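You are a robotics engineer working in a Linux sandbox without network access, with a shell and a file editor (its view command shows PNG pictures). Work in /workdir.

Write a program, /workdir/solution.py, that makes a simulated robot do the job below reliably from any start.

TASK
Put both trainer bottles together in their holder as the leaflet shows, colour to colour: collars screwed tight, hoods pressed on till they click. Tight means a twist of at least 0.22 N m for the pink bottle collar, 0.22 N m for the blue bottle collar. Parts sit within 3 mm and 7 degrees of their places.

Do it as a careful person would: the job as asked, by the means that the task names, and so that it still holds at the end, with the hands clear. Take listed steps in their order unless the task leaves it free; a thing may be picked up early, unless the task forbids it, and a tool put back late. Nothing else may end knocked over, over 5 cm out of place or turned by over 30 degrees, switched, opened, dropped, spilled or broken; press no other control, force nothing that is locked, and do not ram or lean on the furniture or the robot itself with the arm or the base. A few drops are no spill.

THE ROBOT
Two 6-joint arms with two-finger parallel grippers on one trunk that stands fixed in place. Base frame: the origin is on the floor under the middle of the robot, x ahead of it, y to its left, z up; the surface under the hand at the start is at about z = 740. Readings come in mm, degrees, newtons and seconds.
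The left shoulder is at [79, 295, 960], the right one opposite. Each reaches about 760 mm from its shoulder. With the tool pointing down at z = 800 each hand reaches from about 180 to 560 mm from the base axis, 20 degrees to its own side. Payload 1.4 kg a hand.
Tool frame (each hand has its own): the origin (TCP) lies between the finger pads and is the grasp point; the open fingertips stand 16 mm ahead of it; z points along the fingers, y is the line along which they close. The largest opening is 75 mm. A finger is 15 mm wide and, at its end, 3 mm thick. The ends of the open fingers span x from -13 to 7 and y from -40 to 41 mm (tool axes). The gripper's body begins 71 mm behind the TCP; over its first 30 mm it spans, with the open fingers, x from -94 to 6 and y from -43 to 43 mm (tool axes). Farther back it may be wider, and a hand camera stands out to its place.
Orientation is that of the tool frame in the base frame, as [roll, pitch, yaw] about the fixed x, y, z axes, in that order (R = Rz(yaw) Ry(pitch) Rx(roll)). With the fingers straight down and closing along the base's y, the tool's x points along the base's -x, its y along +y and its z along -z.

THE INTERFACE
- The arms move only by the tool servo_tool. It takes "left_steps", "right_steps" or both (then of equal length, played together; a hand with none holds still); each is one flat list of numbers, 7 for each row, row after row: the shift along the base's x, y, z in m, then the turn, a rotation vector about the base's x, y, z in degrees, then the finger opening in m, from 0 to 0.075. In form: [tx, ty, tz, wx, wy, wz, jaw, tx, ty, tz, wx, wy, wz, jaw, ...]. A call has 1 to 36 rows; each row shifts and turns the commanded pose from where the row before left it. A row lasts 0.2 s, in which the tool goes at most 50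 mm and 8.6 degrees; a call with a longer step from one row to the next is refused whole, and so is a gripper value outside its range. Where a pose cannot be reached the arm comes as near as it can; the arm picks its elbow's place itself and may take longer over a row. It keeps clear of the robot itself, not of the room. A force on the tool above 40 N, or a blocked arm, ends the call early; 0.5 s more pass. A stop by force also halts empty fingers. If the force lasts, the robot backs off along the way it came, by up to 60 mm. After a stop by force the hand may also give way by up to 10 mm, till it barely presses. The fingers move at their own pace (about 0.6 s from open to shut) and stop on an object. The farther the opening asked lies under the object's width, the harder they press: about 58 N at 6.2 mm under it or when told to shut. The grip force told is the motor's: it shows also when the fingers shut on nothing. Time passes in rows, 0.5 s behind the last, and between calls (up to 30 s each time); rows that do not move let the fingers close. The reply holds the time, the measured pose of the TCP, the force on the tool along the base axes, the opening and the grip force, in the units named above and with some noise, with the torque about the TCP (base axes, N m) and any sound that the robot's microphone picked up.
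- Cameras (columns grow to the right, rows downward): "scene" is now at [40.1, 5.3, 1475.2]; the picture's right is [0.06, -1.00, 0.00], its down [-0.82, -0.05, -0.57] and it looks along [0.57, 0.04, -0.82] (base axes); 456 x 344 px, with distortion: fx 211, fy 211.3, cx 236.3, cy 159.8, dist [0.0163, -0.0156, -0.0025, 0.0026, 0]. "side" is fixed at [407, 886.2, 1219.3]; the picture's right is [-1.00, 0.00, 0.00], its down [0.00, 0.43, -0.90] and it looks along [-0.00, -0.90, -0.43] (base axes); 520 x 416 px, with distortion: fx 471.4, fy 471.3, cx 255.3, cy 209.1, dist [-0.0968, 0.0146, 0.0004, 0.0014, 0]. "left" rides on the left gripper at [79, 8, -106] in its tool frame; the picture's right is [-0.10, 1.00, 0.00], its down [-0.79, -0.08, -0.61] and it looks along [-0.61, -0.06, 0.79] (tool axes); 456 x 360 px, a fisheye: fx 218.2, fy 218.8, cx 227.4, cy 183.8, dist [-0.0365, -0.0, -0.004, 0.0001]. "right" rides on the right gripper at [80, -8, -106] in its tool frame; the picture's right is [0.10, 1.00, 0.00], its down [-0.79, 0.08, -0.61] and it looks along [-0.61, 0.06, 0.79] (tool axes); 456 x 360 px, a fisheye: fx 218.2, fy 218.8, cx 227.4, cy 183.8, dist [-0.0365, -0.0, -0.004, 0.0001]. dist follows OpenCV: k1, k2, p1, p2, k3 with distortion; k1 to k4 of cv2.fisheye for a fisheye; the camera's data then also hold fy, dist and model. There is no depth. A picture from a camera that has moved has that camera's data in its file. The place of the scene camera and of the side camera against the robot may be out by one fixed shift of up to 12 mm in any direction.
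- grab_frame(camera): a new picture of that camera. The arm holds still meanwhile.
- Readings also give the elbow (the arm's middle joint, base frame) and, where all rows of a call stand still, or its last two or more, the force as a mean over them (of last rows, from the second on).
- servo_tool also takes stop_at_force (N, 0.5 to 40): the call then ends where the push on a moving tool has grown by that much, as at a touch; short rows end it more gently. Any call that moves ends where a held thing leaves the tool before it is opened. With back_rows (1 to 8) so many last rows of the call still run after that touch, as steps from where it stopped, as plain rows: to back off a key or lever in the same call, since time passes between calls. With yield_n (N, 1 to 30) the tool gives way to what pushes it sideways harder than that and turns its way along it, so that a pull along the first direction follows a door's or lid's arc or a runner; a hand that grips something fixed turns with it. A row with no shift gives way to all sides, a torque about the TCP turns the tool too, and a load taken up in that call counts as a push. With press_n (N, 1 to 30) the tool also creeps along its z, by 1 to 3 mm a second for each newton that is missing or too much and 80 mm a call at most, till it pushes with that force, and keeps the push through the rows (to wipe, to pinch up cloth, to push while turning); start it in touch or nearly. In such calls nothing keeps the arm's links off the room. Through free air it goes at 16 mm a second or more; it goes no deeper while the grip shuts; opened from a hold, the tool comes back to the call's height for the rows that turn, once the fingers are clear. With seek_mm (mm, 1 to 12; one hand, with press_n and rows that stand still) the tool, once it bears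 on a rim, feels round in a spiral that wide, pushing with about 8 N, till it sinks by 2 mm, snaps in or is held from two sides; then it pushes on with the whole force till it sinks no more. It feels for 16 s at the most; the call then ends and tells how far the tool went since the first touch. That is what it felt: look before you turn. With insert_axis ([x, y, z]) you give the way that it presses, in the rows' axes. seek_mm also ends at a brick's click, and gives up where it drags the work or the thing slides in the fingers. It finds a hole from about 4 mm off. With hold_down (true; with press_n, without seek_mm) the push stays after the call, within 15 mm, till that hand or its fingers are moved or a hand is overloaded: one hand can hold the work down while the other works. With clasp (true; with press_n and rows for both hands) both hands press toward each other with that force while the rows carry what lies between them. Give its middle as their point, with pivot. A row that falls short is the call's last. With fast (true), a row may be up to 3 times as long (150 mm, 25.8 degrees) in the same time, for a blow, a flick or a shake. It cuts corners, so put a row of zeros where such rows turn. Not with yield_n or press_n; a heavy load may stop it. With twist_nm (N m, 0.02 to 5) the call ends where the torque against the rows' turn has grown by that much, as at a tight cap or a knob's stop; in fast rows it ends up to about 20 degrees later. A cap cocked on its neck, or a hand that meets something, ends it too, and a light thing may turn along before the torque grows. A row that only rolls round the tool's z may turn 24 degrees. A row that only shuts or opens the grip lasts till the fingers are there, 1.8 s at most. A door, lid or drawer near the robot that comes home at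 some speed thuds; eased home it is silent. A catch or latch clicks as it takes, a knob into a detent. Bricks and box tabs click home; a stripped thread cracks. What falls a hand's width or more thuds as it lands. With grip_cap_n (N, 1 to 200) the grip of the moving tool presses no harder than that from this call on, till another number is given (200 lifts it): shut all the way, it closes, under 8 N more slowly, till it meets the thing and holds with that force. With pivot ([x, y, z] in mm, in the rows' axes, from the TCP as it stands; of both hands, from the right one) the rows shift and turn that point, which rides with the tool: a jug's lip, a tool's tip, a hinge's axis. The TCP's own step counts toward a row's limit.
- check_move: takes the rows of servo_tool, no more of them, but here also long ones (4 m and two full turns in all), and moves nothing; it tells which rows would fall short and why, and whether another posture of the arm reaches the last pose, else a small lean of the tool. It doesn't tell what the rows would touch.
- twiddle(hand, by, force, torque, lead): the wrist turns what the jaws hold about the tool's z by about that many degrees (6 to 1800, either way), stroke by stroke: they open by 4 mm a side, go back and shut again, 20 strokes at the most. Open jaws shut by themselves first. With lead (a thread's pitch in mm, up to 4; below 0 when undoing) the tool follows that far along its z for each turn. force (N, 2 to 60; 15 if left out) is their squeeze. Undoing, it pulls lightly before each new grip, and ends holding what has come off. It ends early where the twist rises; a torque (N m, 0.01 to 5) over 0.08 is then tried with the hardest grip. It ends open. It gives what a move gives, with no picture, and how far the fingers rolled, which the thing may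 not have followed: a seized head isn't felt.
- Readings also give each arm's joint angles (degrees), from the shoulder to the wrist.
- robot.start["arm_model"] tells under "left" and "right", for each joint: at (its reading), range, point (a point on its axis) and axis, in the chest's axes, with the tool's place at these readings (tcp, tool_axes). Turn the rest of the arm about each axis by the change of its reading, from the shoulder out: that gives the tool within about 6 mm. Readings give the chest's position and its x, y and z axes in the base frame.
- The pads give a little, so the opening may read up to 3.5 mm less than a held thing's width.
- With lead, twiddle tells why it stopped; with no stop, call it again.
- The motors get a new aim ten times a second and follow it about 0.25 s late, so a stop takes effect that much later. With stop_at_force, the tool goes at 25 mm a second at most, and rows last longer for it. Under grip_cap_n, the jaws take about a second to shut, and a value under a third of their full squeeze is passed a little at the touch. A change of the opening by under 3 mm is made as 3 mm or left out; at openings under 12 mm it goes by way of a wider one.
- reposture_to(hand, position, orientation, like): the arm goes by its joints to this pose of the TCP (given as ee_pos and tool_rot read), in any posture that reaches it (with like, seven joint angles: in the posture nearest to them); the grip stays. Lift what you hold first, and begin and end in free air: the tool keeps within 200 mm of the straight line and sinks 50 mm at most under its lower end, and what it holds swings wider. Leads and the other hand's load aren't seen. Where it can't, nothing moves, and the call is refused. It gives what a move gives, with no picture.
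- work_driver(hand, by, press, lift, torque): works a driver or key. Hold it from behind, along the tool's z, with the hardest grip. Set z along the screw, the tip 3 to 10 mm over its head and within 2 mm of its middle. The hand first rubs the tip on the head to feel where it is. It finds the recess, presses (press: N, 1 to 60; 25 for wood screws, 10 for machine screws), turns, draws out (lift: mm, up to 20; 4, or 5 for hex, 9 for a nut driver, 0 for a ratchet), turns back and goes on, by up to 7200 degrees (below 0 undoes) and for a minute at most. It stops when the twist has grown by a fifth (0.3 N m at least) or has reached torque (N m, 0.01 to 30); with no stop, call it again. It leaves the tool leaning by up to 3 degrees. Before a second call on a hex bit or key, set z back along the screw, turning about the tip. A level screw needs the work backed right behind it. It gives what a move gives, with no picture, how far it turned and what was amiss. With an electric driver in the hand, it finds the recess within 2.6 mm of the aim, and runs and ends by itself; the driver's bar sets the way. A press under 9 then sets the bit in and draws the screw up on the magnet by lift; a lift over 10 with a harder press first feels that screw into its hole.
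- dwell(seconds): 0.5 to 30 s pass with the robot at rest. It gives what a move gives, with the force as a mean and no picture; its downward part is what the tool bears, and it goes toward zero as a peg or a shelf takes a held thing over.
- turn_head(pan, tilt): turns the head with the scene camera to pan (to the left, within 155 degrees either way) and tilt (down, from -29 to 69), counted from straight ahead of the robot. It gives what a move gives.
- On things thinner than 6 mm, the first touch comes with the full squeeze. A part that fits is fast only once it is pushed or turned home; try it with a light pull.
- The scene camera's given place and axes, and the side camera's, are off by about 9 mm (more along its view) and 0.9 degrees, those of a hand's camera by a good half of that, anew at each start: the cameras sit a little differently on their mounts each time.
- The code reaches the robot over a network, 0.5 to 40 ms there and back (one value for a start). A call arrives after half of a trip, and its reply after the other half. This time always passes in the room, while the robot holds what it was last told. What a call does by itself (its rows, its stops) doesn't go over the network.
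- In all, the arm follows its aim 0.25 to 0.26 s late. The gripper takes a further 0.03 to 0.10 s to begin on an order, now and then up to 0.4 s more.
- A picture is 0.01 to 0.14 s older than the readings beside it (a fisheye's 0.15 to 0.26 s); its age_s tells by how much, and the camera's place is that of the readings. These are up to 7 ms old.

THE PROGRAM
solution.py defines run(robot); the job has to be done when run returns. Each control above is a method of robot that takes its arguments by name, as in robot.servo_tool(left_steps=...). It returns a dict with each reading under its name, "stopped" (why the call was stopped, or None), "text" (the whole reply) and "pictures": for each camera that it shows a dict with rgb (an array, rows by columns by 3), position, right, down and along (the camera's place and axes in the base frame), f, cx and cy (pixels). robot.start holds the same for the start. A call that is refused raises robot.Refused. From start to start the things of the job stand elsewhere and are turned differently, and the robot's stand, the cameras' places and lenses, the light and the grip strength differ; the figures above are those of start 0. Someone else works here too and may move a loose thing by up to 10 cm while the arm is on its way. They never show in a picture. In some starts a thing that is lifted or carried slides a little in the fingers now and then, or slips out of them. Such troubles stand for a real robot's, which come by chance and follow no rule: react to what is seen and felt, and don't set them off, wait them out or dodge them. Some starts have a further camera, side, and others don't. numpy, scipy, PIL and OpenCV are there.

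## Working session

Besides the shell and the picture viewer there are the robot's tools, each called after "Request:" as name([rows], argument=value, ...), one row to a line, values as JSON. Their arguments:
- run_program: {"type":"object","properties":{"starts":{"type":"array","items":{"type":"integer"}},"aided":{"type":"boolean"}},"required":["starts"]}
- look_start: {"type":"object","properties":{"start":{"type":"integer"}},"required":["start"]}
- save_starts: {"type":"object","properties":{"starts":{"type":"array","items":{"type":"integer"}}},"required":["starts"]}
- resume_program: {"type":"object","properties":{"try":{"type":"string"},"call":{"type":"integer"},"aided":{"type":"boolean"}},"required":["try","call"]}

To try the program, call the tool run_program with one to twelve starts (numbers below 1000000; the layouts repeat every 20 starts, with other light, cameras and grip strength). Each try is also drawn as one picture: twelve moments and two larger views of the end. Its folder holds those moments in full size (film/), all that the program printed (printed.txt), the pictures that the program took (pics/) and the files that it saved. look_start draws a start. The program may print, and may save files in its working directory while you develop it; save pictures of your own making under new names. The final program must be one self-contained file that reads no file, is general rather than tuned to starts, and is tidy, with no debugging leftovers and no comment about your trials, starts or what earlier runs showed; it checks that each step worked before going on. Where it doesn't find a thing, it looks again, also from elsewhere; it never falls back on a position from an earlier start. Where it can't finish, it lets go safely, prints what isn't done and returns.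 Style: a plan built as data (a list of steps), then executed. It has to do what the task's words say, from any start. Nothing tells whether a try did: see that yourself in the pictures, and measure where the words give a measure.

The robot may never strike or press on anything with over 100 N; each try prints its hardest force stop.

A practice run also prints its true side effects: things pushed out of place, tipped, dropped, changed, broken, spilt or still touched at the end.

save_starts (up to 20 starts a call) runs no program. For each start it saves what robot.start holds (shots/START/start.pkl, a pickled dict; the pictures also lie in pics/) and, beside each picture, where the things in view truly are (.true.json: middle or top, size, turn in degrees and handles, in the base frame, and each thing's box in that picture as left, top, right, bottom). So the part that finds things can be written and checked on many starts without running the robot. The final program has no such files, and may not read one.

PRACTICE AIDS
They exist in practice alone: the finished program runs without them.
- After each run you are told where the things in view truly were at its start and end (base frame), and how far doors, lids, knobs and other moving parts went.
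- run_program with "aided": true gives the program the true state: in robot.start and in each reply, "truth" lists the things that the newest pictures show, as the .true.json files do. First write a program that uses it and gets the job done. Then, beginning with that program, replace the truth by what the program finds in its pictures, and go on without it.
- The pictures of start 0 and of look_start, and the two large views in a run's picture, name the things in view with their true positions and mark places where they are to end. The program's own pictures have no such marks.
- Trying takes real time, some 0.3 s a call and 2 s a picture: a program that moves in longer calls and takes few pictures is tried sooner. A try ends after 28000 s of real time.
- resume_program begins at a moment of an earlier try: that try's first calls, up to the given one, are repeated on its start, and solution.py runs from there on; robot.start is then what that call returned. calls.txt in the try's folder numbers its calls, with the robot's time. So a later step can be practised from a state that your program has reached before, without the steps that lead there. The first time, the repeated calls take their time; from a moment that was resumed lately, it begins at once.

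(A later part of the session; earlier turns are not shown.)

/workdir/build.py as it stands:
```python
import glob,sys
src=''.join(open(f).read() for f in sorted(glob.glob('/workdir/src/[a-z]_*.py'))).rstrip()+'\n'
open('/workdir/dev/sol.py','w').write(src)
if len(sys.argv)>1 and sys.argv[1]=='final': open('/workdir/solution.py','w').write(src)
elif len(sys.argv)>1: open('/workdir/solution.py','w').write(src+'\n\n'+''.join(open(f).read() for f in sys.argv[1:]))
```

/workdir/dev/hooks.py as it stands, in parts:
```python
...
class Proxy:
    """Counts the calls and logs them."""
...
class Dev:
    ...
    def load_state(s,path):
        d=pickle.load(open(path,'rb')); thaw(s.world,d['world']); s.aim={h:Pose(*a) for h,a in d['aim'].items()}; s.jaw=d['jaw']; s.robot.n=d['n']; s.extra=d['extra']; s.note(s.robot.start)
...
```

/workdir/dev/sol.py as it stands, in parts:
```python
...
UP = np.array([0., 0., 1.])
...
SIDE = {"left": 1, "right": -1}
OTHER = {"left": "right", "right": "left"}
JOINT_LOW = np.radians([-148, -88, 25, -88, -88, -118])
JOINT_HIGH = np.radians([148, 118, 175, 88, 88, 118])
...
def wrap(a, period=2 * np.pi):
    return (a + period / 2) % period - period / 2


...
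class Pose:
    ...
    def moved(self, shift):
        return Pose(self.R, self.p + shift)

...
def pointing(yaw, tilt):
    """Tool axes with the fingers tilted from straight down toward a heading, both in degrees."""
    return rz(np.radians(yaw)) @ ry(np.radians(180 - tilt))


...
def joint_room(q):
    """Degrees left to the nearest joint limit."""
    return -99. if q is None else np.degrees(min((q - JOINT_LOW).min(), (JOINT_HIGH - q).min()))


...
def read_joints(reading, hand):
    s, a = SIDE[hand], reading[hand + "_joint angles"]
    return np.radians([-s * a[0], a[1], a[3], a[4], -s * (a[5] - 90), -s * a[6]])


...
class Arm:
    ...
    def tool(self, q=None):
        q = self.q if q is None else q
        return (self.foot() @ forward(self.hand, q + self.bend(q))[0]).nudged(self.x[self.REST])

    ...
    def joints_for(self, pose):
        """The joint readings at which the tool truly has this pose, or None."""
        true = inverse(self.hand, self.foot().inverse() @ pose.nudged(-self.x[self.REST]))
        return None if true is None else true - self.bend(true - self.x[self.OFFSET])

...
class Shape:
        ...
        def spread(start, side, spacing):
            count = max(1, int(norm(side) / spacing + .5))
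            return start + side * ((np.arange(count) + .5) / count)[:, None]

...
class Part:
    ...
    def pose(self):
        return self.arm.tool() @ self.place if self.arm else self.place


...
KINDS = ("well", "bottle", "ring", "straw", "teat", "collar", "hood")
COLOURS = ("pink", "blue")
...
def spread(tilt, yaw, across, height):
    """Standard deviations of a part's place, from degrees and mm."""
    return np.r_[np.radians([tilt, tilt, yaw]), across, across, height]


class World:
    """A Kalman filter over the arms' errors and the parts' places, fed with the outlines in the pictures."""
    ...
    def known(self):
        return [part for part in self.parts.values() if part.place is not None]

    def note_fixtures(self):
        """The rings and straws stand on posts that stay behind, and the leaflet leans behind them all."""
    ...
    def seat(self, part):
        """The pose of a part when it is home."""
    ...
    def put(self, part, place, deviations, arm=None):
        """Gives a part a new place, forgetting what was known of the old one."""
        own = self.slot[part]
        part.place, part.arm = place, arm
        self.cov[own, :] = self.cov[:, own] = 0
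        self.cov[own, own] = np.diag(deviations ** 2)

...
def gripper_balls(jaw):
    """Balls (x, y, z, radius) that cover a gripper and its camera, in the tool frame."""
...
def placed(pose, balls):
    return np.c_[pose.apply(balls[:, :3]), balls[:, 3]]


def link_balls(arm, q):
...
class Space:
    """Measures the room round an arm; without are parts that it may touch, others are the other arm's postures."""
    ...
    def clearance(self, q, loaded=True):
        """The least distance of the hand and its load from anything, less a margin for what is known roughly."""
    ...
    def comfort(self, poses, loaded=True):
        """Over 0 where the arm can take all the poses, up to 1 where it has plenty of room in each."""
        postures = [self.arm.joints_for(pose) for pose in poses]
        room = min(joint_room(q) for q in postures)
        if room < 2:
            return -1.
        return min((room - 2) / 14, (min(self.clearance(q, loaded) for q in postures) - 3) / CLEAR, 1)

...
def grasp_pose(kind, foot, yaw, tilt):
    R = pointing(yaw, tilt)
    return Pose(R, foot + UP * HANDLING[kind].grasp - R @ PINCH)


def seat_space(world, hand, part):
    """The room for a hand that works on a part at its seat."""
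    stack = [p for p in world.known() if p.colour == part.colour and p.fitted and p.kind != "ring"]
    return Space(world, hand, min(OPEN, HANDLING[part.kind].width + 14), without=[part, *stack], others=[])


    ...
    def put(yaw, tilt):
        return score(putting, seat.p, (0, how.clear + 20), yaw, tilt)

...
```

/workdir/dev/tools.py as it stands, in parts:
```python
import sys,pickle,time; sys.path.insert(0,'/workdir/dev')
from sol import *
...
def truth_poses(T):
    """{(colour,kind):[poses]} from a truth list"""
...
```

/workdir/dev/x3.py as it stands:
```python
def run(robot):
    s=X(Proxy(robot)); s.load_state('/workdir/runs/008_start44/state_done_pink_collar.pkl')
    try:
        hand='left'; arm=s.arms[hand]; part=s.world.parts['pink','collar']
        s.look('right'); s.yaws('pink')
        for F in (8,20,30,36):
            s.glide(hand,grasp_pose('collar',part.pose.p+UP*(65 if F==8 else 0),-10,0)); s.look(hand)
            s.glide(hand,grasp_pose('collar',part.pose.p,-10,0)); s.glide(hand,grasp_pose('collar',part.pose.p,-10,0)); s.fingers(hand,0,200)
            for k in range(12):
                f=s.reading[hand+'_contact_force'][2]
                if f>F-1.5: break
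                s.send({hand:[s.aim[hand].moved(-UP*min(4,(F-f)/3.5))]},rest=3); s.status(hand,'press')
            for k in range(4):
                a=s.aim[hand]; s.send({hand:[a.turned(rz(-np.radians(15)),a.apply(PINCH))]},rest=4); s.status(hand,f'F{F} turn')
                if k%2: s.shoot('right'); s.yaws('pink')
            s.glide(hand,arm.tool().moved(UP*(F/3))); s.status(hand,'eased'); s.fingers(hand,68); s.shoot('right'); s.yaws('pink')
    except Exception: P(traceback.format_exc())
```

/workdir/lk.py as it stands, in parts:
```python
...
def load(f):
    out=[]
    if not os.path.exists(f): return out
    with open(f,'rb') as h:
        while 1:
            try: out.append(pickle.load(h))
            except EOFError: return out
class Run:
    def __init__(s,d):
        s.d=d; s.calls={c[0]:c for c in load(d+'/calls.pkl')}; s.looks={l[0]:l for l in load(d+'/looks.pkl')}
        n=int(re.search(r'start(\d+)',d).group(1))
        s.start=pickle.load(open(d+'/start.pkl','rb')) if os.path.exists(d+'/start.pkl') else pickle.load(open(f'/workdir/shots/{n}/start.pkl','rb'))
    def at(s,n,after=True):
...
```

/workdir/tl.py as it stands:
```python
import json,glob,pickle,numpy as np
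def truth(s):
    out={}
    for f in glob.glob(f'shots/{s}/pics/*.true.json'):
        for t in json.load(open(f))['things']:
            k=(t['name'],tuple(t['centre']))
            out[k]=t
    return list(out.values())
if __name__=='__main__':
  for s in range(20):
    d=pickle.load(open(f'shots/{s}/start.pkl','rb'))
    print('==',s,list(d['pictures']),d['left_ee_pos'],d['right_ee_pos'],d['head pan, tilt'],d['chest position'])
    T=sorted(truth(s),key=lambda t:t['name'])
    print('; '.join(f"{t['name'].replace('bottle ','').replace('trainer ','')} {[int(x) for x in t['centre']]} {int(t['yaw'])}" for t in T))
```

Request:
resume_program(try="008_start44", call=451, aided=true)

```text
start 44: the program crashed; ended at 431 s after 0 calls; force stops 0; side effects: none; picture: runs/009_start44/film.png
truly, at the start (base frame, mm): twin bottle holder middle [300.0, 43.0, 754.0], turned 2.0 degrees; pink trainer bottle middle [414.0, 301.0, 800.0], turned -83.0 degrees; pink handle ring middle [387.0, 419.0, 777.0], turned -83.0 degrees; vent straw middle [303.0, 452.0, 793.0], turned -83.0 degrees; wide teat middle [333.0, 339.0, 764.0], turned -83.0 degrees; blue trainer bottle middle [418.0, -167.0, 800.0], turned -89.0 degrees; blue handle ring middle [407.0, -287.0, 777.0], turned -89.0 degrees; vent straw middle [328.0, -331.0, 793.0], turned -89.0 degrees; wide teat middle [342.0, -215.0, 764.0], turned -89.0 degrees; pink bottle collar middle [280.0, 282.0, 756.0], turned -83.0 degrees; pink teat hood middle [265.0, 384.0, 766.0], turned -83.0 degrees; blue bottle collar middle [282.0, -166.0, 756.0], turned -89.0 degrees; blue teat hood middle [282.0, -269.0, 766.0], turned -89.0 degrees; cream bottle tray middle [351.0, -243.0, 773.0],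 turned -89.0 degrees; white bottle tray middle [338.0, 368.0, 773.0], turned -83.0 degrees; trainer bottle leaflet middle [611.0, 55.0, 873.0], turned -84.0 degrees
truly, at the end (base frame, mm): twin bottle holder middle [300.0, 43.0, 754.0], turned 2.0 degrees; pink trainer bottle middle [236.0, 41.0, 804.0], turned 120.0 degrees; pink handle ring middle [236.0, 41.0, 812.0], turned 35.0 degrees; vent straw middle [236.0, 41.0, 824.0], turned 46.0 degrees; wide teat middle [236.0, 41.0, 881.0], turned 63.0 degrees; blue trainer bottle middle [365.0, 45.0, 804.0], turned -59.0 degrees; blue handle ring middle [365.0, 45.0, 812.0], turned 2.0 degrees; vent straw middle [365.0, 45.0, 824.0], turned -33.0 degrees; wide teat middle [365.0, 44.0, 881.0], turned -54.0 degrees; pink bottle collar middle [236.0, 41.0, 858.0], turned 51.0 degrees; pink teat hood middle [265.0, 385.0, 766.0], turned -83.0 degrees; blue bottle collar middle [282.0, -164.0, 756.0], turned -89.0 degrees; blue teat hood middle [282.0, -267.0, 766.0], turned -89.0 degrees; cream bottle tray middle [351.0, -241.0, 773.0], turned -89.0 degrees; trainer bottle leaflet middle [611.0, 55.0, 873.0], turned -84.0 degrees; white bottle tray middle [338.0, 368.0, 773.0], turned -83.0 degrees
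Traceback (most recent call last):
  File "solution.py", line 1554, in run
    s=X(Proxy(robot)); s.load_state('/workdir/runs/008_start44/state_done_pink_collar.pkl')
  File "solution.py", line 1221, in __init__
    self.robot, self.world = robot, World(robot.start)
                                    ~~~~~^^^^^^^^^^^^^
  File "solution.py", line 744, in __init__
    self.arms = {hand: Arm(hand, start) for hand in SIDE}
                       ~~~^^^^^^^^^^^^^
  File "solution.py", line 244, in __init__
    picture = start["pictures"][hand]
              ~~~~~~~~~~~~~~~~~^^^^^^
KeyError: 'left'
```

```bash
cd /workdir; cat >> dev/hooks.py <<'E'
def resumed(cls,robot,d,tag):
    now=robot.start; p=Proxy(robot); p.start=pickle.load(open(f'/workdir/runs/{d}/start.pkl','rb')); pickle.dump(p.start,open('start.pkl','wb'))
    s=cls(p); p.start=now; s.load_state(f'/workdir/runs/{d}/state_{tag}.pkl'); return s
E
sed -i "s#s=X(Proxy(robot)); s.load_state.*#s=resumed(X,robot,'008_start44','done_pink_collar')#" dev/x3.py; python3 build.py dev/hooks.py dev/x1.py dev/x3.py
```

```text
(no output)
```

Request:
resume_program(try="008_start44", call=451, aided=true)

```text
start 44: the program ran to its end; ended at 525 s after 82 calls; force stops 3, the hardest at 40 N; side effects: none; picture: runs/010_start44/film.png
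truly, at the start (base frame, mm): twin bottle holder middle [300.0, 43.0, 754.0], turned 2.0 degrees; pink trainer bottle middle [414.0, 301.0, 800.0], turned -83.0 degrees; pink handle ring middle [387.0, 419.0, 777.0], turned -83.0 degrees; vent straw middle [303.0, 452.0, 793.0], turned -83.0 degrees; wide teat middle [333.0, 339.0, 764.0], turned -83.0 degrees; blue trainer bottle middle [418.0, -167.0, 800.0], turned -89.0 degrees; blue handle ring middle [407.0, -287.0, 777.0], turned -89.0 degrees; vent straw middle [328.0, -331.0, 793.0], turned -89.0 degrees; wide teat middle [342.0, -215.0, 764.0], turned -89.0 degrees; pink bottle collar middle [280.0, 282.0, 756.0], turned -83.0 degrees; pink teat hood middle [265.0, 384.0, 766.0], turned -83.0 degrees; blue bottle collar middle [282.0, -166.0, 756.0], turned -89.0 degrees; blue teat hood middle [282.0, -269.0, 766.0], turned -89.0 degrees; cream bottle tray middle [351.0, -243.0, 773.0], turned -89.0 degrees; white bottle tray middle [338.0, 368.0, 773.0], turned -83.0 degrees; trainer bottle leaflet middle [611.0, 55.0, 873.0], turned -84.0 degrees
truly, at the end (base frame, mm): twin bottle holder middle [300.0, 43.0, 754.0], turned 2.0 degrees; pink trainer bottle middle [234.0, 41.0, 804.0], turned -114.0 degrees; pink handle ring middle [234.0, 41.0, 812.0], turned 166.0 degrees; wide teat middle [233.0, 41.0, 881.0], turned -166.0 degrees; blue trainer bottle middle [365.0, 45.0, 804.0], turned -59.0 degrees; blue handle ring middle [365.0, 45.0, 812.0], turned 2.0 degrees; wide teat middle [364.0, 45.0, 881.0], turned -54.0 degrees; pink bottle collar middle [234.0, 41.0, 858.0], turned 176.0 degrees; pink teat hood middle [265.0, 385.0, 766.0], turned -83.0 degrees; blue bottle collar middle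 [282.0, -164.0, 756.0], turned -89.0 degrees; blue teat hood middle [282.0, -267.0, 766.0], turned -89.0 degrees; cream bottle tray middle [351.0, -241.0, 773.0], turned -89.0 degrees; trainer bottle leaflet middle [611.0, 55.0, 873.0], turned -84.0 degrees; white bottle tray middle [338.0, 368.0, 773.0], turned -83.0 degrees
```

```bash
cd /workdir; cat runs/010_start44/out.txt | cut -c1-200
```

```text
  look 452 r pwe0 pbo4 pri4 pte9 pco9 bbo9 bri9 bte9 bco2 bho4 
     T  we [235.   40.7 754. ] y2 t0 bo [236.  41. 804.] y120 t0 ri [236.  41. 812.] y35 t0 st [365.  45. 824.] y-33 t0 te [236.  41. 881.] y63 t0 co [236.  41. 858.] y51 t0
  look 454 l pwe8 pbo6 pri5 pte8 pco7 pho10 bwe8 bbo7 bri9 bst0 bte10 bco10 bho10 
   fingers n457 z 866.9 lag [-0.4  0.5  1.3] [ 0.2  0.1 -0.4] F [-1.7, 1.3, 0.6] T [0.05, -0.07, 0.03] w 50.8 g 51.8
   press n458 z 866.4 lag [-0.3  0.5 -0.4] [ 0.1  0.1 -0.4] F [0.0, 1.2, 0.7] T [-0.01, -0.02, 0.01] w 50.8 g 51.5
   press n459 z 865.6 lag [-0.5 -0.1 -1.6] [ 0.3  0.1 -0.5] F [0.6, -0.9, 5.2] T [0.05, -0.1, 0.0] w 50.8 g 51.9
   press n460 z 865.4 lag [ 0.   0.3 -2.2] [ 0.3 -0.  -0.4] F [0.7, -0.2, 12.7] T [0.18, -0.2, -0.03] w 50.8 g 51.5
   F8 turn n461 z 865.4 lag [ 1.2  0.6 -2.2] [ 0.3 -0.2 -0.8] F [-0.3, 0.7, 10.7] T [-0.01, -0.21, 0.07] w 50.8 g 52.1
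   F8 turn n462 z 865.4 lag [ 1.2  1.2 -2.1] [ 0.3 -0.2 -0.9] F [-0.2, 1.1, 8.4] T [-0.13, -0.19, 0.04] w 50.8 g 51.8
     T  we [235.   40.7 754. ] y2 t0 bo [236.  41. 804.] y91 t0 ri [236.  41. 812.] y6 t0 te [236.  41. 880.] y34 t0 co [236.  41. 857.] y22 t0
   F8 turn n464 z 865.3 lag [ 1.3  1.5 -1.9] [ 0.3 -0.2 -0.9] F [0.1, 0.6, 5.9] T [-0.15, -0.13, 0.07] w 50.8 g 52.2
   F8 turn n465 z 865.1 lag [ 1.6  1.  -1.6] [ 0.2 -0.2 -1. ] F [0.2, -0.7, 11.0] T [-0.16, -0.14, 0.08] w 50.8 g 52.5
     T  we [235.   40.7 754. ] y2 t0 bo [235.  41. 804.] y57 t0 ri [236.  41. 812.] y-25 t0 te [237.  41. 880.] y5 t0 co [236.  41. 857.] y-8 t0
   eased n467 z 866.1 lag [1.6 1.2 0.3] [ 0.1 -0.2 -0.6] F [-1.3, 2.0, 1.5] T [-0.09, -0.01, 0.01] w 50.8 g 52.1
   fingers n468 z 865.7 lag [1.  0.4 0.8] [ 0.1 -0.3 -0.5] F [0.3, -1.1, 0.9] T [0.0, 0.02, 0.01] w 67.7 g 0.1
     T  we [235.   40.7 754. ] y2 t0 bo [235.  41. 804.] y57 t0 ri [236.  41. 812.] y-25 t0 te [236.  42. 881.] y5 t0 co [235.  41. 858.] y-8 t0
  look 471 l pwe7 pbo4 pri5 pte8 pco8 pho10 bwe9 bbo8 bri8 bco10 bho10 
   fingers n474 z 867.9 lag [0.9 0.4 1.3] [-0.3  0.1  0. ] F [0.6, -1.0, -0.1] T [0.01, 0.01, -0.01] w 49.9 g 52.4
   press n475 z 866.2 lag [ 0.6  0.2 -1. ] [-0.3  0.1 -0.1] F [0.1, 0.3, 3.2] T [0.08, -0.03, 0.01] w 49.9 g 51.6
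   press n476 z 865.6 lag [ 0.8 -0.4 -4.4] [-0.2  0.1 -0.1] F [2.1, 0.4, 10.9] T [0.1, -0.22, 0.02] w 49.9 g 51.9
   press n477 z 865.0 lag [ 1.5  0.1 -6.4] [-0.2 -0.   0. ] F [0.3, -0.5, 15.5] T [0.19, -0.31, 0.0] w 49.9 g 52.0
   press n478 z 864.7 lag [ 1.6 -0.1 -7.3] [-0.2 -0.1 -0.1] F [0.4, -1.0, 22.5] T [0.28, -0.34, -0.01] w 49.9 g 51.5
   F20 turn n479 z 864.9 lag [ 2.  -0.8 -7.4] [ 0.  -0.3 -1.1] F [2.6, -0.2, 20.2] T [0.23, -0.18, 0.01] w 49.9 g 51.5
   F20 turn n480 z 864.6 lag [ 2.1  0.6 -7.1] [-0.1 -0.4 -1. ] F [1.2, -0.3, 19.8] T [-0.06, -0.26, 0.03] w 49.9 g 51.7
     T  we [235.   40.7 754. ] y2 t0 bo [235.  41. 803.] y32 t0 ri [235.  40. 812.] y-49 t0 te [236.  40. 880.] y-20 t0 co [235.  41. 857.] y-37 t0
   F20 turn n482 z 864.6 lag [ 2.3 -0.1 -7. ] [-0.  -0.2 -1.1] F [1.3, -1.4, 18.0] T [-0.2, -0.12, 0.07] w 49.9 g 51.3
   F20 turn n483 z 864.6 lag [ 2.2  0.4 -6.9] [-0.  -0.1 -1.2] F [1.1, -1.7, 20.9] T [-0.22, -0.07, 0.1] w 49.9 g 52.0
     T  we [235.   40.7 754. ] y2 t0 bo [235.  41. 803.] y3 t0 ri [234.  41. 812.] y-79 t0 te [235.  41. 880.] y-49 t0 co [235.  41. 857.] y-67 t0
   eased n485 z 866.8 lag [ 1.   0.7 -0.2] [ 0.  -0.1 -0.5] F [-1.5, 3.3, 1.4] T [-0.03, -0.01, 0.04] w 49.9 g 51.5
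   fingers n486 z 866.8 lag [ 0.5  0.4 -0.2] [ 0.  -0.2 -0.4] F [-1.6, 2.0, 0.1] T [-0.01, 0.01, 0.03] w 67.9 g 0.0
     T  we [235.   40.7 754. ] y2 t0 bo [235.  41. 804.] y2 t0 ri [235.  41. 812.] y-79 t0 te [236.  41. 881.] y-50 t0 co [235.  41. 858.] y-67 t0
  look 489 l pwe9 pbo7 pri5 pte7 pco7 pho10 bwe9 bbo8 bri8 bco10 bho10 
   fingers n492 z 868.0 lag [1.6 1.2 0.3] [-0.1  0.1  0.1] F [0.1, 0.3, 0.1] T [0.01, 0.01, 0.0] w 50.5 g 52.1
   press n493 z 866.1 lag [ 1.7  1.2 -1.8] [0.  0.  0.1] F [1.0, -0.6, 4.8] T [0.06, -0.05, 0.01] w 50.5 g 52.4
   press n494 z 865.2 lag [ 1.8  0.9 -4.9] [-0.  -0.2 -0. ] F [1.1, -0.1, 16.6] T [0.2, -0.16, -0.03] w 50.5 g 52.1
   press n495 z 864.8 lag [ 2.6  0.7 -8.3] [ 0.1 -0.3  0.1] F [1.0, -0.2, 22.8] T [0.29, -0.26, 0.0] w 50.5 g 52.0
   press n496 z 863.7 lag [ 4.2 -0.5 -9.3] [-0.2 -0.5  0.1] F [2.5, -0.4, 25.8] T [0.3, -0.18, -0.04] w 50.5 g 52.3
   press n497 z 863.4 lag [  4.6  -0.8 -10.2] [-0.2 -0.6 -0. ] F [3.3, -0.8, 27.9] T [0.54, -0.17, -0.01] w 50.5 g 51.7
   press n498 z 863.4 lag [  4.6  -0.8 -10.8] [-0.1 -0.7 -0. ] F [3.1, -0.9, 29.1] T [0.53, -0.09, -0.01] w 50.5 g 51.7
   F30 turn n499 z 863.4 lag [  4.9  -0.7 -10.7] [ 0.  -0.7 -1.3] F [2.2, -0.9, 28.5] T [0.33, -0.06, 0.09] w 50.5 g 51.9
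   F30 turn n500 z 863.3 lag [  4.5  -0.7 -10.6] [-0.  -0.8 -1.4] F [2.7, -1.2, 26.3] T [0.03, -0.19, 0.14] w 50.5 g 51.6
     T  we [235.   40.7 754. ] y2 t0 bo [235.  41. 803.] y-26 t0 ri [234.  41. 812.] y-106 t0 te [234.  40. 880.] y-78 t0 co [235.  41. 857.] y-95 t0
   F30 turn n502 z 863.4 lag [  4.6  -0.4 -10.6] [-0.2 -0.7 -1.1] F [2.6, -2.0, 27.3] T [-0.1, 0.05, 0.11] w 50.6 g 52.8
   F30 turn n503 z 863.3 lag [  4.2  -0.2 -10.4] [-0.3 -0.6 -1.3] F [0.8, -1.6, 27.6] T [-0.23, 0.14, 0.13] w 50.5 g 52.2
     T  we [235.   40.7 754. ] y2 t0 bo [234.  41. 803.] y-55 t0 ri [234.  41. 812.] y-136 t0 te [234.  40. 880.] y-107 t0 co [234.  41. 856.] y-125 t0
   eased n505 z 867.0 lag [1.9 1.6 0. ] [ 0.2 -0.  -0.5] F [1.1, -1.2, 2.6] T [-0.06, 0.04, 0.03] w 50.4 g 51.5
   fingers n506 z 867.2 lag [ 1.6  1.3 -0.2] [ 0.1 -0.2 -0.4] F [-0.6, 1.3, 0.1] T [-0.03, 0.03, 0.06] w 68.4 g 0.0
     T  we [235.   40.7 754. ] y2 t0 bo [235.  41. 804.] y-56 t0 ri [234.  41. 812.] y-136 t0 te [234.  40. 881.] y-108 t0 co [235.  41. 858.] y-125 t0
  look 509 l pwe9 pbo7 pri2 pte6 pco7 pho10 bwe8 bbo8 bri9 bco9 bho10 
   fingers n512 z 868.1 lag [0.6 0.9 0.5] [-0.1 -0.1 -0. ] F [0.4, -0.2, -0.1] T [-0.04, 0.03, -0.01] w 50.8 g 52.2
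   press n513 z 866.4 lag [ 0.8  1.2 -1.8] [ 0.  -0.1 -0. ] F [0.0, -0.9, 5.3] T [0.01, 0.04, -0.02] w 50.8 g 51.8
   press n514 z 865.7 lag [ 1.7  0.9 -5.1] [ 0.1 -0.2 -0. ] F [1.1, 0.2, 14.8] T [0.26, -0.06, -0.01] w 50.8 g 52.4
   press n515 z 864.5 lag [ 2.2 -0.1 -7.9] [ 0.1 -0.4 -0.1] F [2.2, -0.5, 24.7] T [0.42, -0.12, -0.04] w 50.8 g 51.5
   press n516 z 863.2 lag [ 3.4 -1.3 -9.8] [-0.1 -0.7 -0.1] F [2.4, -0.8, 25.6] T [0.36, -0.17, -0.03] w 50.8 g 52.1
   press n517 z 860.9 lag [  4.1  -2.3 -10.5] [-0.2 -0.9 -0.2] F [2.3, 0.1, 28.4] T [0.6, -0.14, -0.04] w 50.8 g 52.3
   STOP 518 stopped in row 4 (left hand): the force on the tool passed its limit at 40 N (the readings are from after the stop); the commanded pose is now the measured one
   press n518 z 865.5 lag [0. 0. 0.] [0. 0. 0.] F [1.6, -0.7, 13.5] T [0.1, -0.07, -0.03] w 50.8 g 52.1
   press n519 z 864.2 lag [ 0.9 -1.  -2.7] [-0.1 -0.1  0. ] F [2.7, -1.0, 24.2] T [0.4, -0.18, -0.01] w 50.8 g 52.2
   STOP 520 stopped in row 4 (left hand): the force on the tool passed its limit at 40 N (the readings are from after the stop); the commanded pose is now the measured one
   press n520 z 866.2 lag [0. 0. 0.] [0. 0. 0.] F [3.0, -0.9, 7.7] T [0.14, -0.09, -0.01] w 50.8 g 51.6
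   press n521 z 865.5 lag [ 0.3 -0.2 -3.3] [ 0.1  0.1 -0. ] F [2.3, -0.8, 16.6] T [0.35, -0.08, -0.01] w 50.8 g 52.4
   STOP 522 stopped in row 4 (left hand): the force on the tool passed its limit at 40 N (the readings are from after the stop); the commanded pose is now the measured one
   press n522 z 866.5 lag [0. 0. 0.] [0. 0. 0.] F [0.4, -0.2, 4.0] T [0.09, -0.02, 0.04] w 50.8 g 51.9
   press n523 z 865.7 lag [ 0.3 -0.1 -3.2] [ 0.   0.1 -0. ] F [2.1, -1.0, 14.4] T [0.19, -0.08, -0.01] w 50.8 g 52.2
   press n524 z 864.9 lag [ 0.3 -0.9 -6.4] [-0.  -0.1 -0.1] F [2.1, 0.0, 21.5] T [0.44, -0.17, 0.0] w 50.8 g 52.6
   F36 turn n525 z 864.8 lag [ 0.2  0.1 -6.3] [-0.2 -0.  -1.3] F [2.5, -1.5, 20.1] T [0.3, -0.22, 0.13] w 50.8 g 52.0
   F36 turn n526 z 864.8 lag [ 0.3  1.  -6.3] [ 0.   0.4 -1.3] F [2.9, -2.0, 21.9] T [0.22, -0.15, 0.09] w 50.8 g 52.5
     T  we [235.   40.7 754. ] y2 t0 bo [234.  41. 803.] y-84 t0 ri [233.  41. 812.] y-165 t0 te [233.  41. 880.] y-135 t0 co [234.  41. 857.] y-153 t0
   F36 turn n528 z 864.7 lag [ 0.3  0.9 -6.1] [-0.1  0.3 -0.9] F [2.1, -1.6, 19.8] T [-0.05, -0.1, 0.09] w 50.8 g 52.1
   F36 turn n529 z 864.5 lag [ 0.9  1.1 -5.8] [ 0.3  0.6 -0.9] F [2.3, -2.6, 22.6] T [-0.08, 0.1, 0.1] w 50.8 g 51.6
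     T  we [235.   40.7 754. ] y2 t0 bo [234.  41. 803.] y-114 t0 ri [233.  41. 812.] y165 t0 te [233.  41. 880.] y-166 t0 co [234.  41. 857.] y176 t0
   eased n531 z 869.6 lag [0.7 1.3 3.6] [ 0.1  0.3 -0.4] F [-0.1, 1.8, -1.0] T [-0.04, -0.02, -0.01] w 50.8 g 52.0
   fingers n532 z 869.9 lag [1.1 0.2 3.3] [-0.2  0.2 -0.3] F [-0.3, 1.2, -1.0] T [-0.01, -0.01, 0.05] w 67.8 g 0.1
     T  we [235.   40.7 754. ] y2 t0 bo [234.  41. 804.] y-114 t0 ri [234.  41. 812.] y166 t0 te [233.  41. 881.] y-166 t0 co [234.  41. 858.] y176 t0
```

```bash
cd /workdir; python3 build.py; cat > t_arm.py <<'E'
from lk import *
import glob
for d in sorted(glob.glob('/workdir/runs/008*')):
    r=Run(d); w=World(r.start); reading=dict(r.start); low=[]
    for n,c in r.calls.items():
        if c[1]!='servo_tool': continue
        reading.update(c[3]); B={}
        for h,a in w.arms.items():
            a.x[:]=0; q=read_joints(reading,h); B[h]=np.r_[placed(a.tool(q),gripper_balls(reading[h+'_gripper_width'])),link_balls(a,q)]
        D=cdist(B['left'][:,:3],B['right'][:,:3])-B['left'][:,3:]-B['right'][:,3]; i,j=np.unravel_index(D.argmin(),D.shape); N=len(D)
        nm=lambda i: f'link{i-(N-12)}' if i>=N-12 else str(gripper_balls(50)[i])
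        t=c[3]['text']
        if 'would meet' in t or 'leant' in t: print(d[-7:],n,f'{D.min():.0f}',nm(i),nm(j),[l[:330] for l in t.split('\n') if 'would meet' in l or 'leant' in l])
        else: low.append((round(D.min()),n,nm(i),nm(j)))
    print(d[-7:],sorted(low)[:3])
E
python3 t_arm.py
```

```text
start42 [(21, 247, '[-76.  26. -78.  19.]', '[-75.2  38.8 -62.   13.8]'), (27, 246, '[-76.  26. -78.  19.]', '[-75.2  38.8 -62.   13.8]'), (28, 228, '[-76.  26. -78.  19.]', '[-75.2  38.8 -62.   13.8]')]
start44 234 138 link2 link11 ["right hand out of reach, approached as far as the arm can: row 12 (row 12: the arm would meet the robot's body; short by 8.0 mm and 2.0 degrees)"]
start44 [(11, 549, '[-76. -26. -78.  19.]', '[  82.    0. -112.   18.]'), (19, 245, '[-12. -26. -78.  19.]', '[-75.2 -38.8 -62.   13.8]'), (20, 282, '[-12. -26. -78.  19.]', '[-75.2 -38.8 -62.   13.8]')]
start47 [(37, 47, '[-75.2 -38.8 -62.   13.8]', '[-16.4  38.8 -62.   13.8]'), (63, 43, '[-75.2 -38.8 -62.   13.8]', '[-75.2 -38.8 -62.   13.8]'), (69, 31, '[-75.2 -38.8 -62.   13.8]', '[-75.2 -38.8 -62.   13.8]')]
start50 [(16, 49, '[-75.2 -38.8 -62.   13.8]', '[-75.2 -38.8 -62.   13.8]'), (16, 105, 'link7', 'link11'), (17, 102, 'link7', 'link11')]
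start53 56 -6 link11 [-15.9  27.8  -2.    2.8] ['right hand out of reach, approached as far as the arm can: row 10 (row 10: the arm would meet the other arm; short by 21.0 mm and 0.0 degrees)']
start53 [(49, 52, '[-75.2 -38.8 -62.   13.8]', '[-75.2 -38.8 -62.   13.8]'), (54, 53, '[-16.4 -38.8 -62.   13.8]', '[-76.   0. -78.  19.]'), (55, 37, '[-75.2 -38.8 -62.   13.8]', '[-75.2 -38.8 -62.   13.8]')]
start56 462 15 link6 link11 ['left hand out of reach, approached as far as the arm can: row 15 (row 15: the arm would meet the other arm; short by 11.0 mm and 4.0 degrees)', 'the left forearm leant on something, up to 5 N']
start56 [(26, 256, '[-75.2 -38.8 -62.   13.8]', '[-44.  26. -78.  19.]'), (27, 249, '[-75.2 -38.8 -62.   13.8]', '[-76.  26. -78.  19.]'), (27, 252, '[-75.2 -38.8 -62.   13.8]', '[-76.  26. -78.  19.]')]
```

```bash
cd /workdir; cat > t_hold.py <<'E'
import sys; sys.path.insert(0,'/workdir/dev')
from tools import *
import tl
def make(n,stage):
    st=pickle.load(open(f'/workdir/shots/{n}/start.pkl','rb')); w=World(st); tp=truth_poses(tl.truth(n))
    for k,p in w.parts.items():
        P=sorted(tp[k],key=lambda t:-t.p[1]*(1 if k[0]=='pink' else -1))[0]; w.put(p,Pose(P.R,P.p),spread(1,1,1,1))
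    w.note_fixtures()
    for kind in KINDS[1:]:
        for c in COLOURS:
            if (c,kind)==stage: 
                p=w.parts[c,kind]; p.place=w.seat(p); p.fitted=True; return w
            p=w.parts[c,kind]; p.place=w.seat(p); p.fitted=True
def hold_pose(foot,yaw,tilt,h):
    R=pointing(yaw,tilt); return Pose(R,foot+UP*h-R@[1.5,0,8])
def study(n,c):
    w=make(n,(c,'collar')); col=w.parts[c,'collar']; b=w.parts[c,'bottle']; own=[p for p in w.known() if p.colour==c and p.fitted]; res=[]
    for holder in SIDE:
        sp=Space(w,holder,68,without=own,others=[]); turner=OTHER[holder]; base=seat_space(w,turner,col); H=[]
        for k,d,tilt in itertools.product(range(4),(0,-8,8,-16,16),(-50,-56,-62,-68,-74)):
            yaw=wrap(np.degrees(b.pose.yaw)+90*k+d,360); h=64 if k%2 else 72
            P=hold_pose(b.pose.p,yaw,tilt,h); cf=sp.comfort([P,P.moved(-45*P.R[:,2])])
            if cf>.1: H.append((cf,yaw,tilt,k,d,w.arms[holder].joints_for(P)))
        if not H: continue
        free={t:[(y,w.arms[turner].joints_for(grasp_pose('collar',col.pose.p,y,t))) for y in np.arange(180,-181,-10.) if base.comfort([grasp_pose('collar',col.pose.p,y,t)])>.1] for t in (0,10,20,30,40,50)}
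        body=gripper_balls(66); A=w.arms[turner]
        TB={t:[(y,np.r_[placed(A.tool(q),body),link_balls(A,q)+[0,0,0,12]]) for y,q in v] for t,v in free.items()}
        for cf,yaw,tilt,k,d,q in H:
            hb=np.r_[placed(w.arms[holder].tool(q),gripper_balls(54)),link_balls(w.arms[holder],q)+[0,0,0,12]]
            for t,v in TB.items():
                ok={y for y,tb in v if (cdist(tb[:,:3],hb[:,:3])-tb[:,3:]-hb[:,3]).min()>MARGIN}
                run=max((list(r) for o,r in itertools.groupby(np.arange(180,-181,-10.),lambda y:y in ok) if o),key=len,default=[0])
                res.append((run[0]-run[-1],round(cf,2),holder,round(yaw),tilt,k,d,t,run[0]))
    return sorted(res,reverse=True),b.pose
MARGIN=float(sys.argv[1])
if __name__=='__main__':
  for n in range(20):
    for c in COLOURS:
        res,P=study(n,c); print(n,c,P.p[:2],round(np.degrees(P.yaw)),len(res),[tuple(map(lambda v:v if isinstance(v,str) else float(v),r)) for r in res[:1]])
E
time python3 t_hold.py 15
```

```text
0 pink [472.  134.4] -82 72 [(30.0, 0.55, 'left', 82.0, -68.0, 2.0, -16.0, 40.0, 80.0)]
0 blue [490.    5.6] -82 60 [(20.0, 0.67, 'right', -74.0, -68.0, 0.0, 8.0, 30.0, -50.0)]
1 pink [387.7 121.5] -42 78 [(20.0, 0.57, 'left', 64.0, -56.0, 1.0, 16.0, 50.0, 90.0)]
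1 blue [484.3  34.5] -42 42 [(0.0, 1.0, 'left', -140.0, -50.0, 3.0, -8.0, 50.0, 0.0)]
2 pink [547.5 -56.6] 102 36 [(10.0, 0.67, 'right', -86.0, -68.0, 2.0, -8.0, 50.0, -20.0)]
2 blue [520.5  70.6] 102 42 [(20.0, 0.67, 'left', 86.0, -68.0, 0.0, -16.0, 50.0, 80.0)]
3 pink [357.7  91.5] -30 90 [(50.0, 0.81, 'left', 76.0, -62.0, 1.0, 16.0, 50.0, 130.0)]
3 blue [470.3  26.5] -30 48 [(30.0, 0.81, 'left', 76.0, -62.0, 1.0, 16.0, 50.0, 110.0)]
4 pink [235.   40.7] 2 18 [(20.0, 0.56, 'left', 76.0, -62.0, 1.0, -16.0, 50.0, 130.0)]
4 blue [365.   45.3] 2 54 [(50.0, 0.6, 'right', -72.0, -62.0, 3.0, 16.0, 50.0, -20.0)]
5 pink [456.5 -37.6] -64 54 [(20.0, 0.81, 'left', -154.0, -62.0, 3.0, 0.0, 0.0, -10.0)]
5 blue [ 513.5 -154.4] -64 6 [(0.0, 0.33, 'right', -80.0, -50.0, 0.0, -16.0, 50.0, 0.0)]
6 pink [495.6  58.8] -174 54 [(50.0, 0.81, 'left', 88.0, -62.0, 3.0, -8.0, 50.0, 80.0)]
6 blue [366.4  45.2] -174 60 [(60.0, 0.81, 'left', 80.0, -62.0, 3.0, -16.0, 50.0, 80.0)]
7 pink [376.9  -5.5] 151 42 [(50.0, 0.71, 'left', 77.0, -62.0, 3.0, 16.0, 50.0, 130.0)]
7 blue [263.1  57.5] 151 90 [(50.0, 0.81, 'left', 77.0, -62.0, 3.0, 16.0, 50.0, 130.0)]
8 pink [509.3 -60.3] 158 24 [(30.0, 0.79, 'left', 76.0, -62.0, 3.0, 8.0, 50.0, 50.0)]
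8 blue [388.7 -11.7] 158 84 [(50.0, 0.81, 'left', 60.0, -62.0, 3.0, -8.0, 50.0, 50.0)]
9 pink [436.8  85. ] 38 108 [(50.0, 0.81, 'right', -68.0, -62.0, 3.0, -16.0, 50.0, -70.0)]
9 blue [539.2 165. ] 38 0 []
10 pink [398.5 113.8] -94 108 [(30.0, 0.14, 'left', 70.0, -68.0, 2.0, -16.0, 40.0, 70.0)]
10 blue [389.5 -15.8] -94 36 [(30.0, 0.67, 'right', -78.0, -68.0, 0.0, 16.0, 0.0, 70.0)]
11 pink [ 338.7 -110.5] 42 48 [(20.0, 0.18, 'right', -64.0, -56.0, 3.0, -16.0, 50.0, -70.0)]
11 blue [435.3 -23.5] 42 48 [(10.0, 1.0, 'right', -64.0, -50.0, 3.0, -16.0, 50.0, -70.0)]
12 pink [512.1  55.8] 160 36 [(30.0, 0.81, 'left', 78.0, -62.0, 3.0, 8.0, 50.0, 50.0)]
12 blue [389.9 100.2] 160 96 [(40.0, 0.81, 'left', 86.0, -62.0, 3.0, 16.0, 50.0, 130.0)]
13 pink [413.8  96.6] 169 60 [(40.0, 0.17, 'left', 79.0, -62.0, 3.0, 0.0, 50.0, 60.0)]
13 blue [286.2 121.4] 169 90 [(40.0, 0.81, 'left', 95.0, -62.0, 3.0, 16.0, 50.0, 140.0)]
14 pink [305.8  -8. ] 17 54 [(40.0, 0.81, 'right', -73.0, -62.0, 3.0, 0.0, 50.0, -90.0)]
14 blue [430.2  30. ] 17 18 [(20.0, 0.23, 'right', -81.0, -56.0, 3.0, -8.0, 50.0, -90.0)]
15 pink [467.8   4.5] -176 72 [(50.0, 0.72, 'right', -78.0, -62.0, 1.0, 8.0, 50.0, -20.0)]
15 blue [338.2  -4.5] -176 54 [(40.0, 0.81, 'right', -70.0, -62.0, 1.0, 16.0, 50.0, -30.0)]
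16 pink [419.1  60.6] 3 84 [(50.0, 0.81, 'right', -71.0, -62.0, 3.0, 16.0, 50.0, -20.0)]
16 blue [548.9  67.4] 3 36 [(40.0, 0.81, 'left', 85.0, -62.0, 1.0, -8.0, 50.0, 70.0)]
17 pink [277.9  21.6] -41 78 [(50.0, 0.81, 'left', 65.0, -62.0, 1.0, 16.0, 50.0, 120.0)]
17 blue [376.1 -63.6] -41 36 [(50.0, 0.49, 'left', 65.0, -62.0, 1.0, 16.0, 50.0, 120.0)]
18 pink [ 486.9 -127.5] 97 66 [(10.0, 0.13, 'left', -165.0, -56.0, 1.0, 8.0, 0.0, 60.0)]
18 blue [471.1   1.5] 97 42 [(30.0, 0.64, 'left', 81.0, -68.0, 0.0, -16.0, 40.0, 80.0)]
19 pink [275.7 124.2] -55 36 [(40.0, 0.58, 'left', 51.0, -62.0, 1.0, 16.0, 50.0, 100.0)]
19 blue [350.3  17.8] -55 72 [(30.0, 0.67, 'right', -71.0, -68.0, 0.0, -16.0, 40.0, -70.0)]
real	0m9.997s
user	0m9.967s
sys	0m0.146s
```

```bash
cd /workdir; cat > t_hold2.py <<'E'
import sys; a=sys.argv[1:]; sys.argv=['x','15']
from t_hold import *
for key in a:
    n,c=key.split(':'); n=int(n); w=make(n,(c,'collar')); col=w.parts[c,'collar']; b=w.parts[c,'bottle']; own=[p for p in w.known() if p.colour==c and p.fitted]
    Y=np.arange(180,-181,-10.); print(key,b.pose.p,np.degrees(b.pose.yaw)); print('        ',''.join(f'{y:<6.0f}' for y in Y[::3]))
    for hand in SIDE:
        sp=Space(w,hand,68,without=own,others=[]); A=w.arms[hand]
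        for t in (-74,-68,-62,-56,-50,-44,0,15,30,45,60):
            row=''
            for y in Y:
                P=hold_pose(b.pose.p,y,t,70) if t<0 else grasp_pose('collar',col.pose.p,y,t); q=A.joints_for(P)
                if q is None: ch='x'
                elif joint_room(q)<3: ch=str(np.argmin(np.minimum(q-JOINT_LOW,JOINT_HIGH-q)))
                else: ch='.' if sp.clearance(q)>5 else '#'
                row+=ch+' '
            print(f'{hand[0]} {t:4d}   {row}')
E
python3 t_hold2.py 7:pink 9:blue 5:blue 1:blue
```

```text
7:pink [376.9  -5.5 748. ] 151.0
         180   150   120   90    60    30    0     -30   -60   -90   -120  -150  -180  
l  -74   5 5 5 5 5 5 5 5 5 5 5 # # 3 x x x x x x x x x x x x x x x x x x 3 # # 5 5 
l  -68   5 5 5 5 5 5 5 5 5 5 5 . # 3 x x x x x x x x x x x x x x x x x x . # # 5 5 
l  -62   5 5 5 5 5 5 5 5 5 5 . . # # x x x x x x x x x x x x x x x x x 3 . . # 5 5 
l  -56   5 5 5 5 5 5 5 5 5 5 . . . # 3 x x x x x x x x x x x x x x x x 3 . . # # 5 
l  -50   5 5 5 5 5 5 5 5 5 5 . . . # 3 x x x x x x x x x x x x x x x x . . . # # 5 
l  -44   5 5 5 5 5 5 5 5 5 5 . . . . # x x x x x x x x x x x x x x x 3 . . . # # 5 
l    0   5 5 5 5 5 5 5 5 5 5 5 . . . . . . . . . . . . . . . . . . . . . . . . 5 5 
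l   15   5 5 5 5 5 5 5 5 5 5 5 . . . . . . . . . . . . . . . . . . . . . . . 5 5 5 
l   30   5 5 x x x x x x 5 5 5 5 . . . . . . . . . # . . . . . . . . . . . . 5 5 5 
l   45   x x x x x x x x x x x 3 3 . . . . . . . # # # . . . . . . . . . 3 3 x x x 
l   60   x x x x x x x x x x x x x 3 . . . . . # # # # . . . . . . . . . 3 x x x x 
r  -74   5 5 # # 3 x x x x x x x x x x x x x x x x x x 3 # # 5 5 5 5 5 5 5 5 5 5 5 
r  -68   5 5 # # # 3 x x x x x x x x x x x x x x x x x 3 # . . 5 5 5 5 5 5 5 5 5 5 
r  -62   5 5 # # # 3 x x x x x x x x x x x x x x x x x # # . . 5 5 5 5 5 5 5 5 5 5 
r  -56   5 5 # # # 3 x x x x x x x x x x x x x x x x 3 # . . . 5 5 5 5 5 5 5 5 5 5 
r  -50   5 # # # # # 3 x x x x x x x x x x x x x x x 3 # . . . 5 5 5 5 5 5 5 5 5 5 
r  -44   5 # # # # # 3 x x x x x x x x x x x x x x 3 # . . . . 5 5 5 5 5 5 5 5 5 5 
r    0   5 5 . . . . . . . . . . . . . . . . . . . . . . . . 5 5 5 5 5 5 5 5 5 5 5 
r   15   5 5 5 . . . . . . . . . . . . . . . . . . . . . . . 5 5 5 5 5 5 5 5 5 5 5 
r   30   5 5 5 5 . . . . . . . . . . . . . . . . . # . . . 5 5 5 5 5 5 5 x 5 5 5 5 
r   45   x x 3 3 5 . . . . . . . . . . . . . . . # # # . 3 3 x x x x x x x x x x x 
r   60   x x x x 3 5 . . . . . . . . . . . . . # # # # 3 3 x x x x x x x x x x x x 
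9:blue [539.2 165.  748. ] 38.00000000000001
         180   150   120   90    60    30    0     -30   -60   -90   -120  -150  -180  
l  -74   5 5 5 5 5 5 5 5 # # x x x x x x x x x x x x x x x x x x x x # # 5 5 5 5 5 
l  -68   5 5 5 5 5 5 5 5 . . x x x x x x x x x x x x x x x x x x x x # # 5 5 5 5 5 
l  -62   5 5 5 5 5 5 5 5 . . x x x x x x x x x x x x x x x x x x x x # # 5 5 5 5 5 
l  -56   5 5 5 5 5 5 5 5 . . 2 x x x x x x x x x x x x x x x x x x x # # 5 5 5 5 5 
l  -50   5 5 5 5 5 5 5 5 . . . x x x x x x x x x x x x x x x x x x 3 # # # 5 5 5 5 
l  -44   5 5 5 5 5 5 5 5 . . . x x x x x x x x x x x x x x x x x x # # # # 5 5 5 5 
l    0   5 5 5 5 5 5 5 5 . . . . 3 x x x x x x x x x x x x x x 2 . . . . 5 5 5 5 5 
l   15   x x x x x x 5 5 3 3 . . . . . . . . . . . . . . . . . . . . 3 3 5 5 x x x 
l   30   x x x x x x x x x x 3 . . . # # . . . . . . . . . . . . . 3 x x x x x x x 
l   45   x x x x x x x x x x x . . # # # . . . . . . . . . . . . . x x x x x x x x 
l   60   x x x x x x x x x x x x . # # # # . . . . . . . . . . . 3 x x x x x x x x 
r  -74   5 5 x x x x x x x x x x x x x x x x x x x x x x x x x 5 5 5 5 5 5 5 5 5 5 
r  -68   5 5 x x x x x x x x x x x x x x x x x x x x x x x x x 5 5 5 5 5 5 5 5 5 5 
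r  -62   5 x x x x x x x x x x x x x x x x x x x x x x x x x x 5 5 5 5 5 5 5 5 5 5 
r  -56   5 x x x x x x x x x x x x x x x x x x x x x x x x x x 5 5 5 5 5 5 5 5 5 5 
r  -50   5 x x x x x x x x x x x x x x x x x x x x x x x x x x 5 5 5 5 5 5 5 5 5 5 
r  -44   5 x x x x x x x x x x x x x x x x x x x x x x x x x x x 5 5 5 5 5 5 5 5 5 
r    0   x x x x x x x x x x x x x x x x x x x x x x x x x x x x x x x x x x x x x 
r   15   x x x x x x x x x x x x x x x x x x x x x x x x x x x x x x x x x x x x x 
r   30   x x x x x x x x x x x x x x x x x x x x x x x x x x x x x x x x x x x x x 
r   45   x x x x x x x x x x x x x 2 2 x x x x x x x x x x x x x x x x x x x x x x 
r   60   x x x x x x x x x x . . . # # # # . 2 x x x x x x x x x x x x x x x x x x 
5:blue [ 513.5 -154.4  748. ] -64.0
         180   150   120   90    60    30    0     -30   -60   -90   -120  -150  -180  
l  -74   5 5 5 5 5 5 5 5 5 5 5 x x x x x x x x x x x x x x x x x x x x x x x x 5 5 
l  -68   5 5 5 5 5 5 5 5 5 5 5 x x x x x x x x x x x x x x x x x x x x x x x x 5 5 
l  -62   5 5 5 5 5 5 5 5 5 5 5 x x x x x x x x x x x x x x x x x x x x x x x x 5 5 
l  -56   5 5 5 5 5 5 5 5 5 5 5 x x x x x x x x x x x x x x x x x x x x x x x x 5 5 
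l  -50   5 5 5 5 5 5 5 5 5 5 2 x x x x x x x x x x x x x x x x x x x x x x x x 2 5 
l  -44   5 5 5 5 5 5 5 5 5 5 x x x x x x x x x x x x x x x x x x x x x x x x x x 5 
l    0   x x x x x x x x x x x x x x x x x x x x x x x x x x x x x x x x x x x x x 
l   15   x x x x x x x x x x x x x x x x x x x x x x x x x x x x x x x x x x x x x 
l   30   x x x x x x x x x x x x x x x x x x x x x x x x x x x x x x x x x x x x x 
l   45   x x x x x x x x x x x x x x x x x x x 2 . . . # # # 2 x x x x x x x x x x 
l   60   x x x x x x x x x x x x x x x x x x . . . . . # # # # . x x x x x x x x x 
r  -74   5 5 5 5 5 # # x x x x x x x x x x x x x x x x x x x x # # 5 5 5 5 5 5 5 5 
r  -68   5 5 5 5 5 # # x x x x x x x x x x x x x x x x x x x 3 . . 5 5 5 5 5 5 5 5 
r  -62   5 5 5 5 # # # x x x x x x x x x x x x x x x x x x x . . . 5 5 5 5 5 5 5 5 
r  -56   5 5 5 5 # # # 3 x x x x x x x x x x x x x x x x x x . . . 5 5 5 5 5 5 5 5 
r  -50   5 5 5 5 # # # # x x x x x x x x x x x x x x x x x x . . . 5 5 5 5 5 5 5 5 
r  -44   5 5 5 5 # # # # x x x x x x x x x x x x x x x x x 3 . . . 5 5 5 5 5 5 5 5 
r    0   5 5 5 5 5 . . . . . . . 3 x x x x x x x 2 . . . . . . . . 5 5 5 5 5 5 5 5 
r   15   5 5 5 5 5 . . . . . . . . . . . . . . . . . . . . . . . 5 5 5 5 5 5 5 5 5 
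r   30   x x x x x 3 3 . . . . . . . . . . . . . . . . . # # . 3 x x x x x x x x x 
r   45   x x x x x x x 3 . . . . . . . . . . . . . . . # # # 3 x x x x x x x x x x 
r   60   x x x x x x x x . . . . . . . . . . . . . . . # # 3 x x x x x x x x x x x 
1:blue [484.3  34.5 748. ] -41.99999999999999
         180   150   120   90    60    30    0     -30   -60   -90   -120  -150  -180  
l  -74   5 5 5 5 5 5 5 5 5 5 # 3 x x x x x x x x x x x x x x x x x x x x # # 5 5 5 
l  -68   5 5 5 5 5 5 5 5 5 5 . # x x x x x x x x x x x x x x x x x x x x . . 5 5 5 
l  -62   5 5 5 5 5 5 5 5 5 # . # x x x x x x x x x x x x x x x x x x x 2 . . 5 5 5 
l  -56   5 5 5 5 5 5 5 5 5 # . . x x x x x x x x x x x x x x x x x x x . . . 5 5 5 
l  -50   5 5 5 5 5 5 5 5 5 # . . x x x x x x x x x x x x x x x x x x x . . . 5 5 5 
l  -44   5 5 5 5 5 5 5 5 5 # . . x x x x x x x x x x x x x x x x x x x . . . 5 5 5 
l    0   5 5 5 5 5 5 5 5 5 5 . . . . x x x x x x x x x x x x x x x 2 . . . . 5 5 5 
l   15   x x x x x x x x x 3 3 3 . . . . . . . . . . . . . . . . . . . . 3 3 x x x 
l   30   x x x x x x x x x x x x 3 . . . . . . . . . # # . . . . . . . x x x x x x 
l   45   x x x x x x x x x x x x x . . . . . . . . # # # . . . . . . 3 x x x x x x 
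l   60   x x x x x x x x x x x x x 3 . . . . . . . # # # # . . . . . x x x x x x x 
r  -74   5 5 5 # x x x x x x x x x x x x x x x x x x x x x # 5 5 5 5 5 5 5 5 5 5 5 
r  -68   5 5 5 # x x x x x x x x x x x x x x x x x x x x x # . 5 5 5 5 5 5 5 5 5 5 
r  -62   5 5 5 # x x x x x x x x x x x x x x x x x x x x x . . 5 5 5 5 5 5 5 5 5 5 
r  -56   5 5 # # x x x x x x x x x x x x x x x x x x x x x . . 5 5 5 5 5 5 5 5 5 5 
r  -50   5 5 # # x x x x x x x x x x x x x x x x x x x x x . . 5 5 5 5 5 5 5 5 5 5 
r  -44   5 5 # # x x x x x x x x x x x x x x x x x x x x x . . 5 5 5 5 5 5 5 5 5 5 
r    0   5 5 x x x x x x x x x x x x x x x x x x x x x x x x x 5 5 5 5 5 5 5 5 5 5 
r   15   x x x x x x x x x x x x x x x x x x x x x x x x x x x x x x x x x x x x x 
r   30   x x x x x x x x . . . . . . . . . . . . . 2 x x x x x x x x x x x x x x x 
r   45   x x x x x x x . . . . . . . . . . . . . . # x x x x x x x x x x x x x x x 
r   60   x x x x x x x . . . . . . . . . . . . . . # x x x x x x x x x x x x x x x 
```

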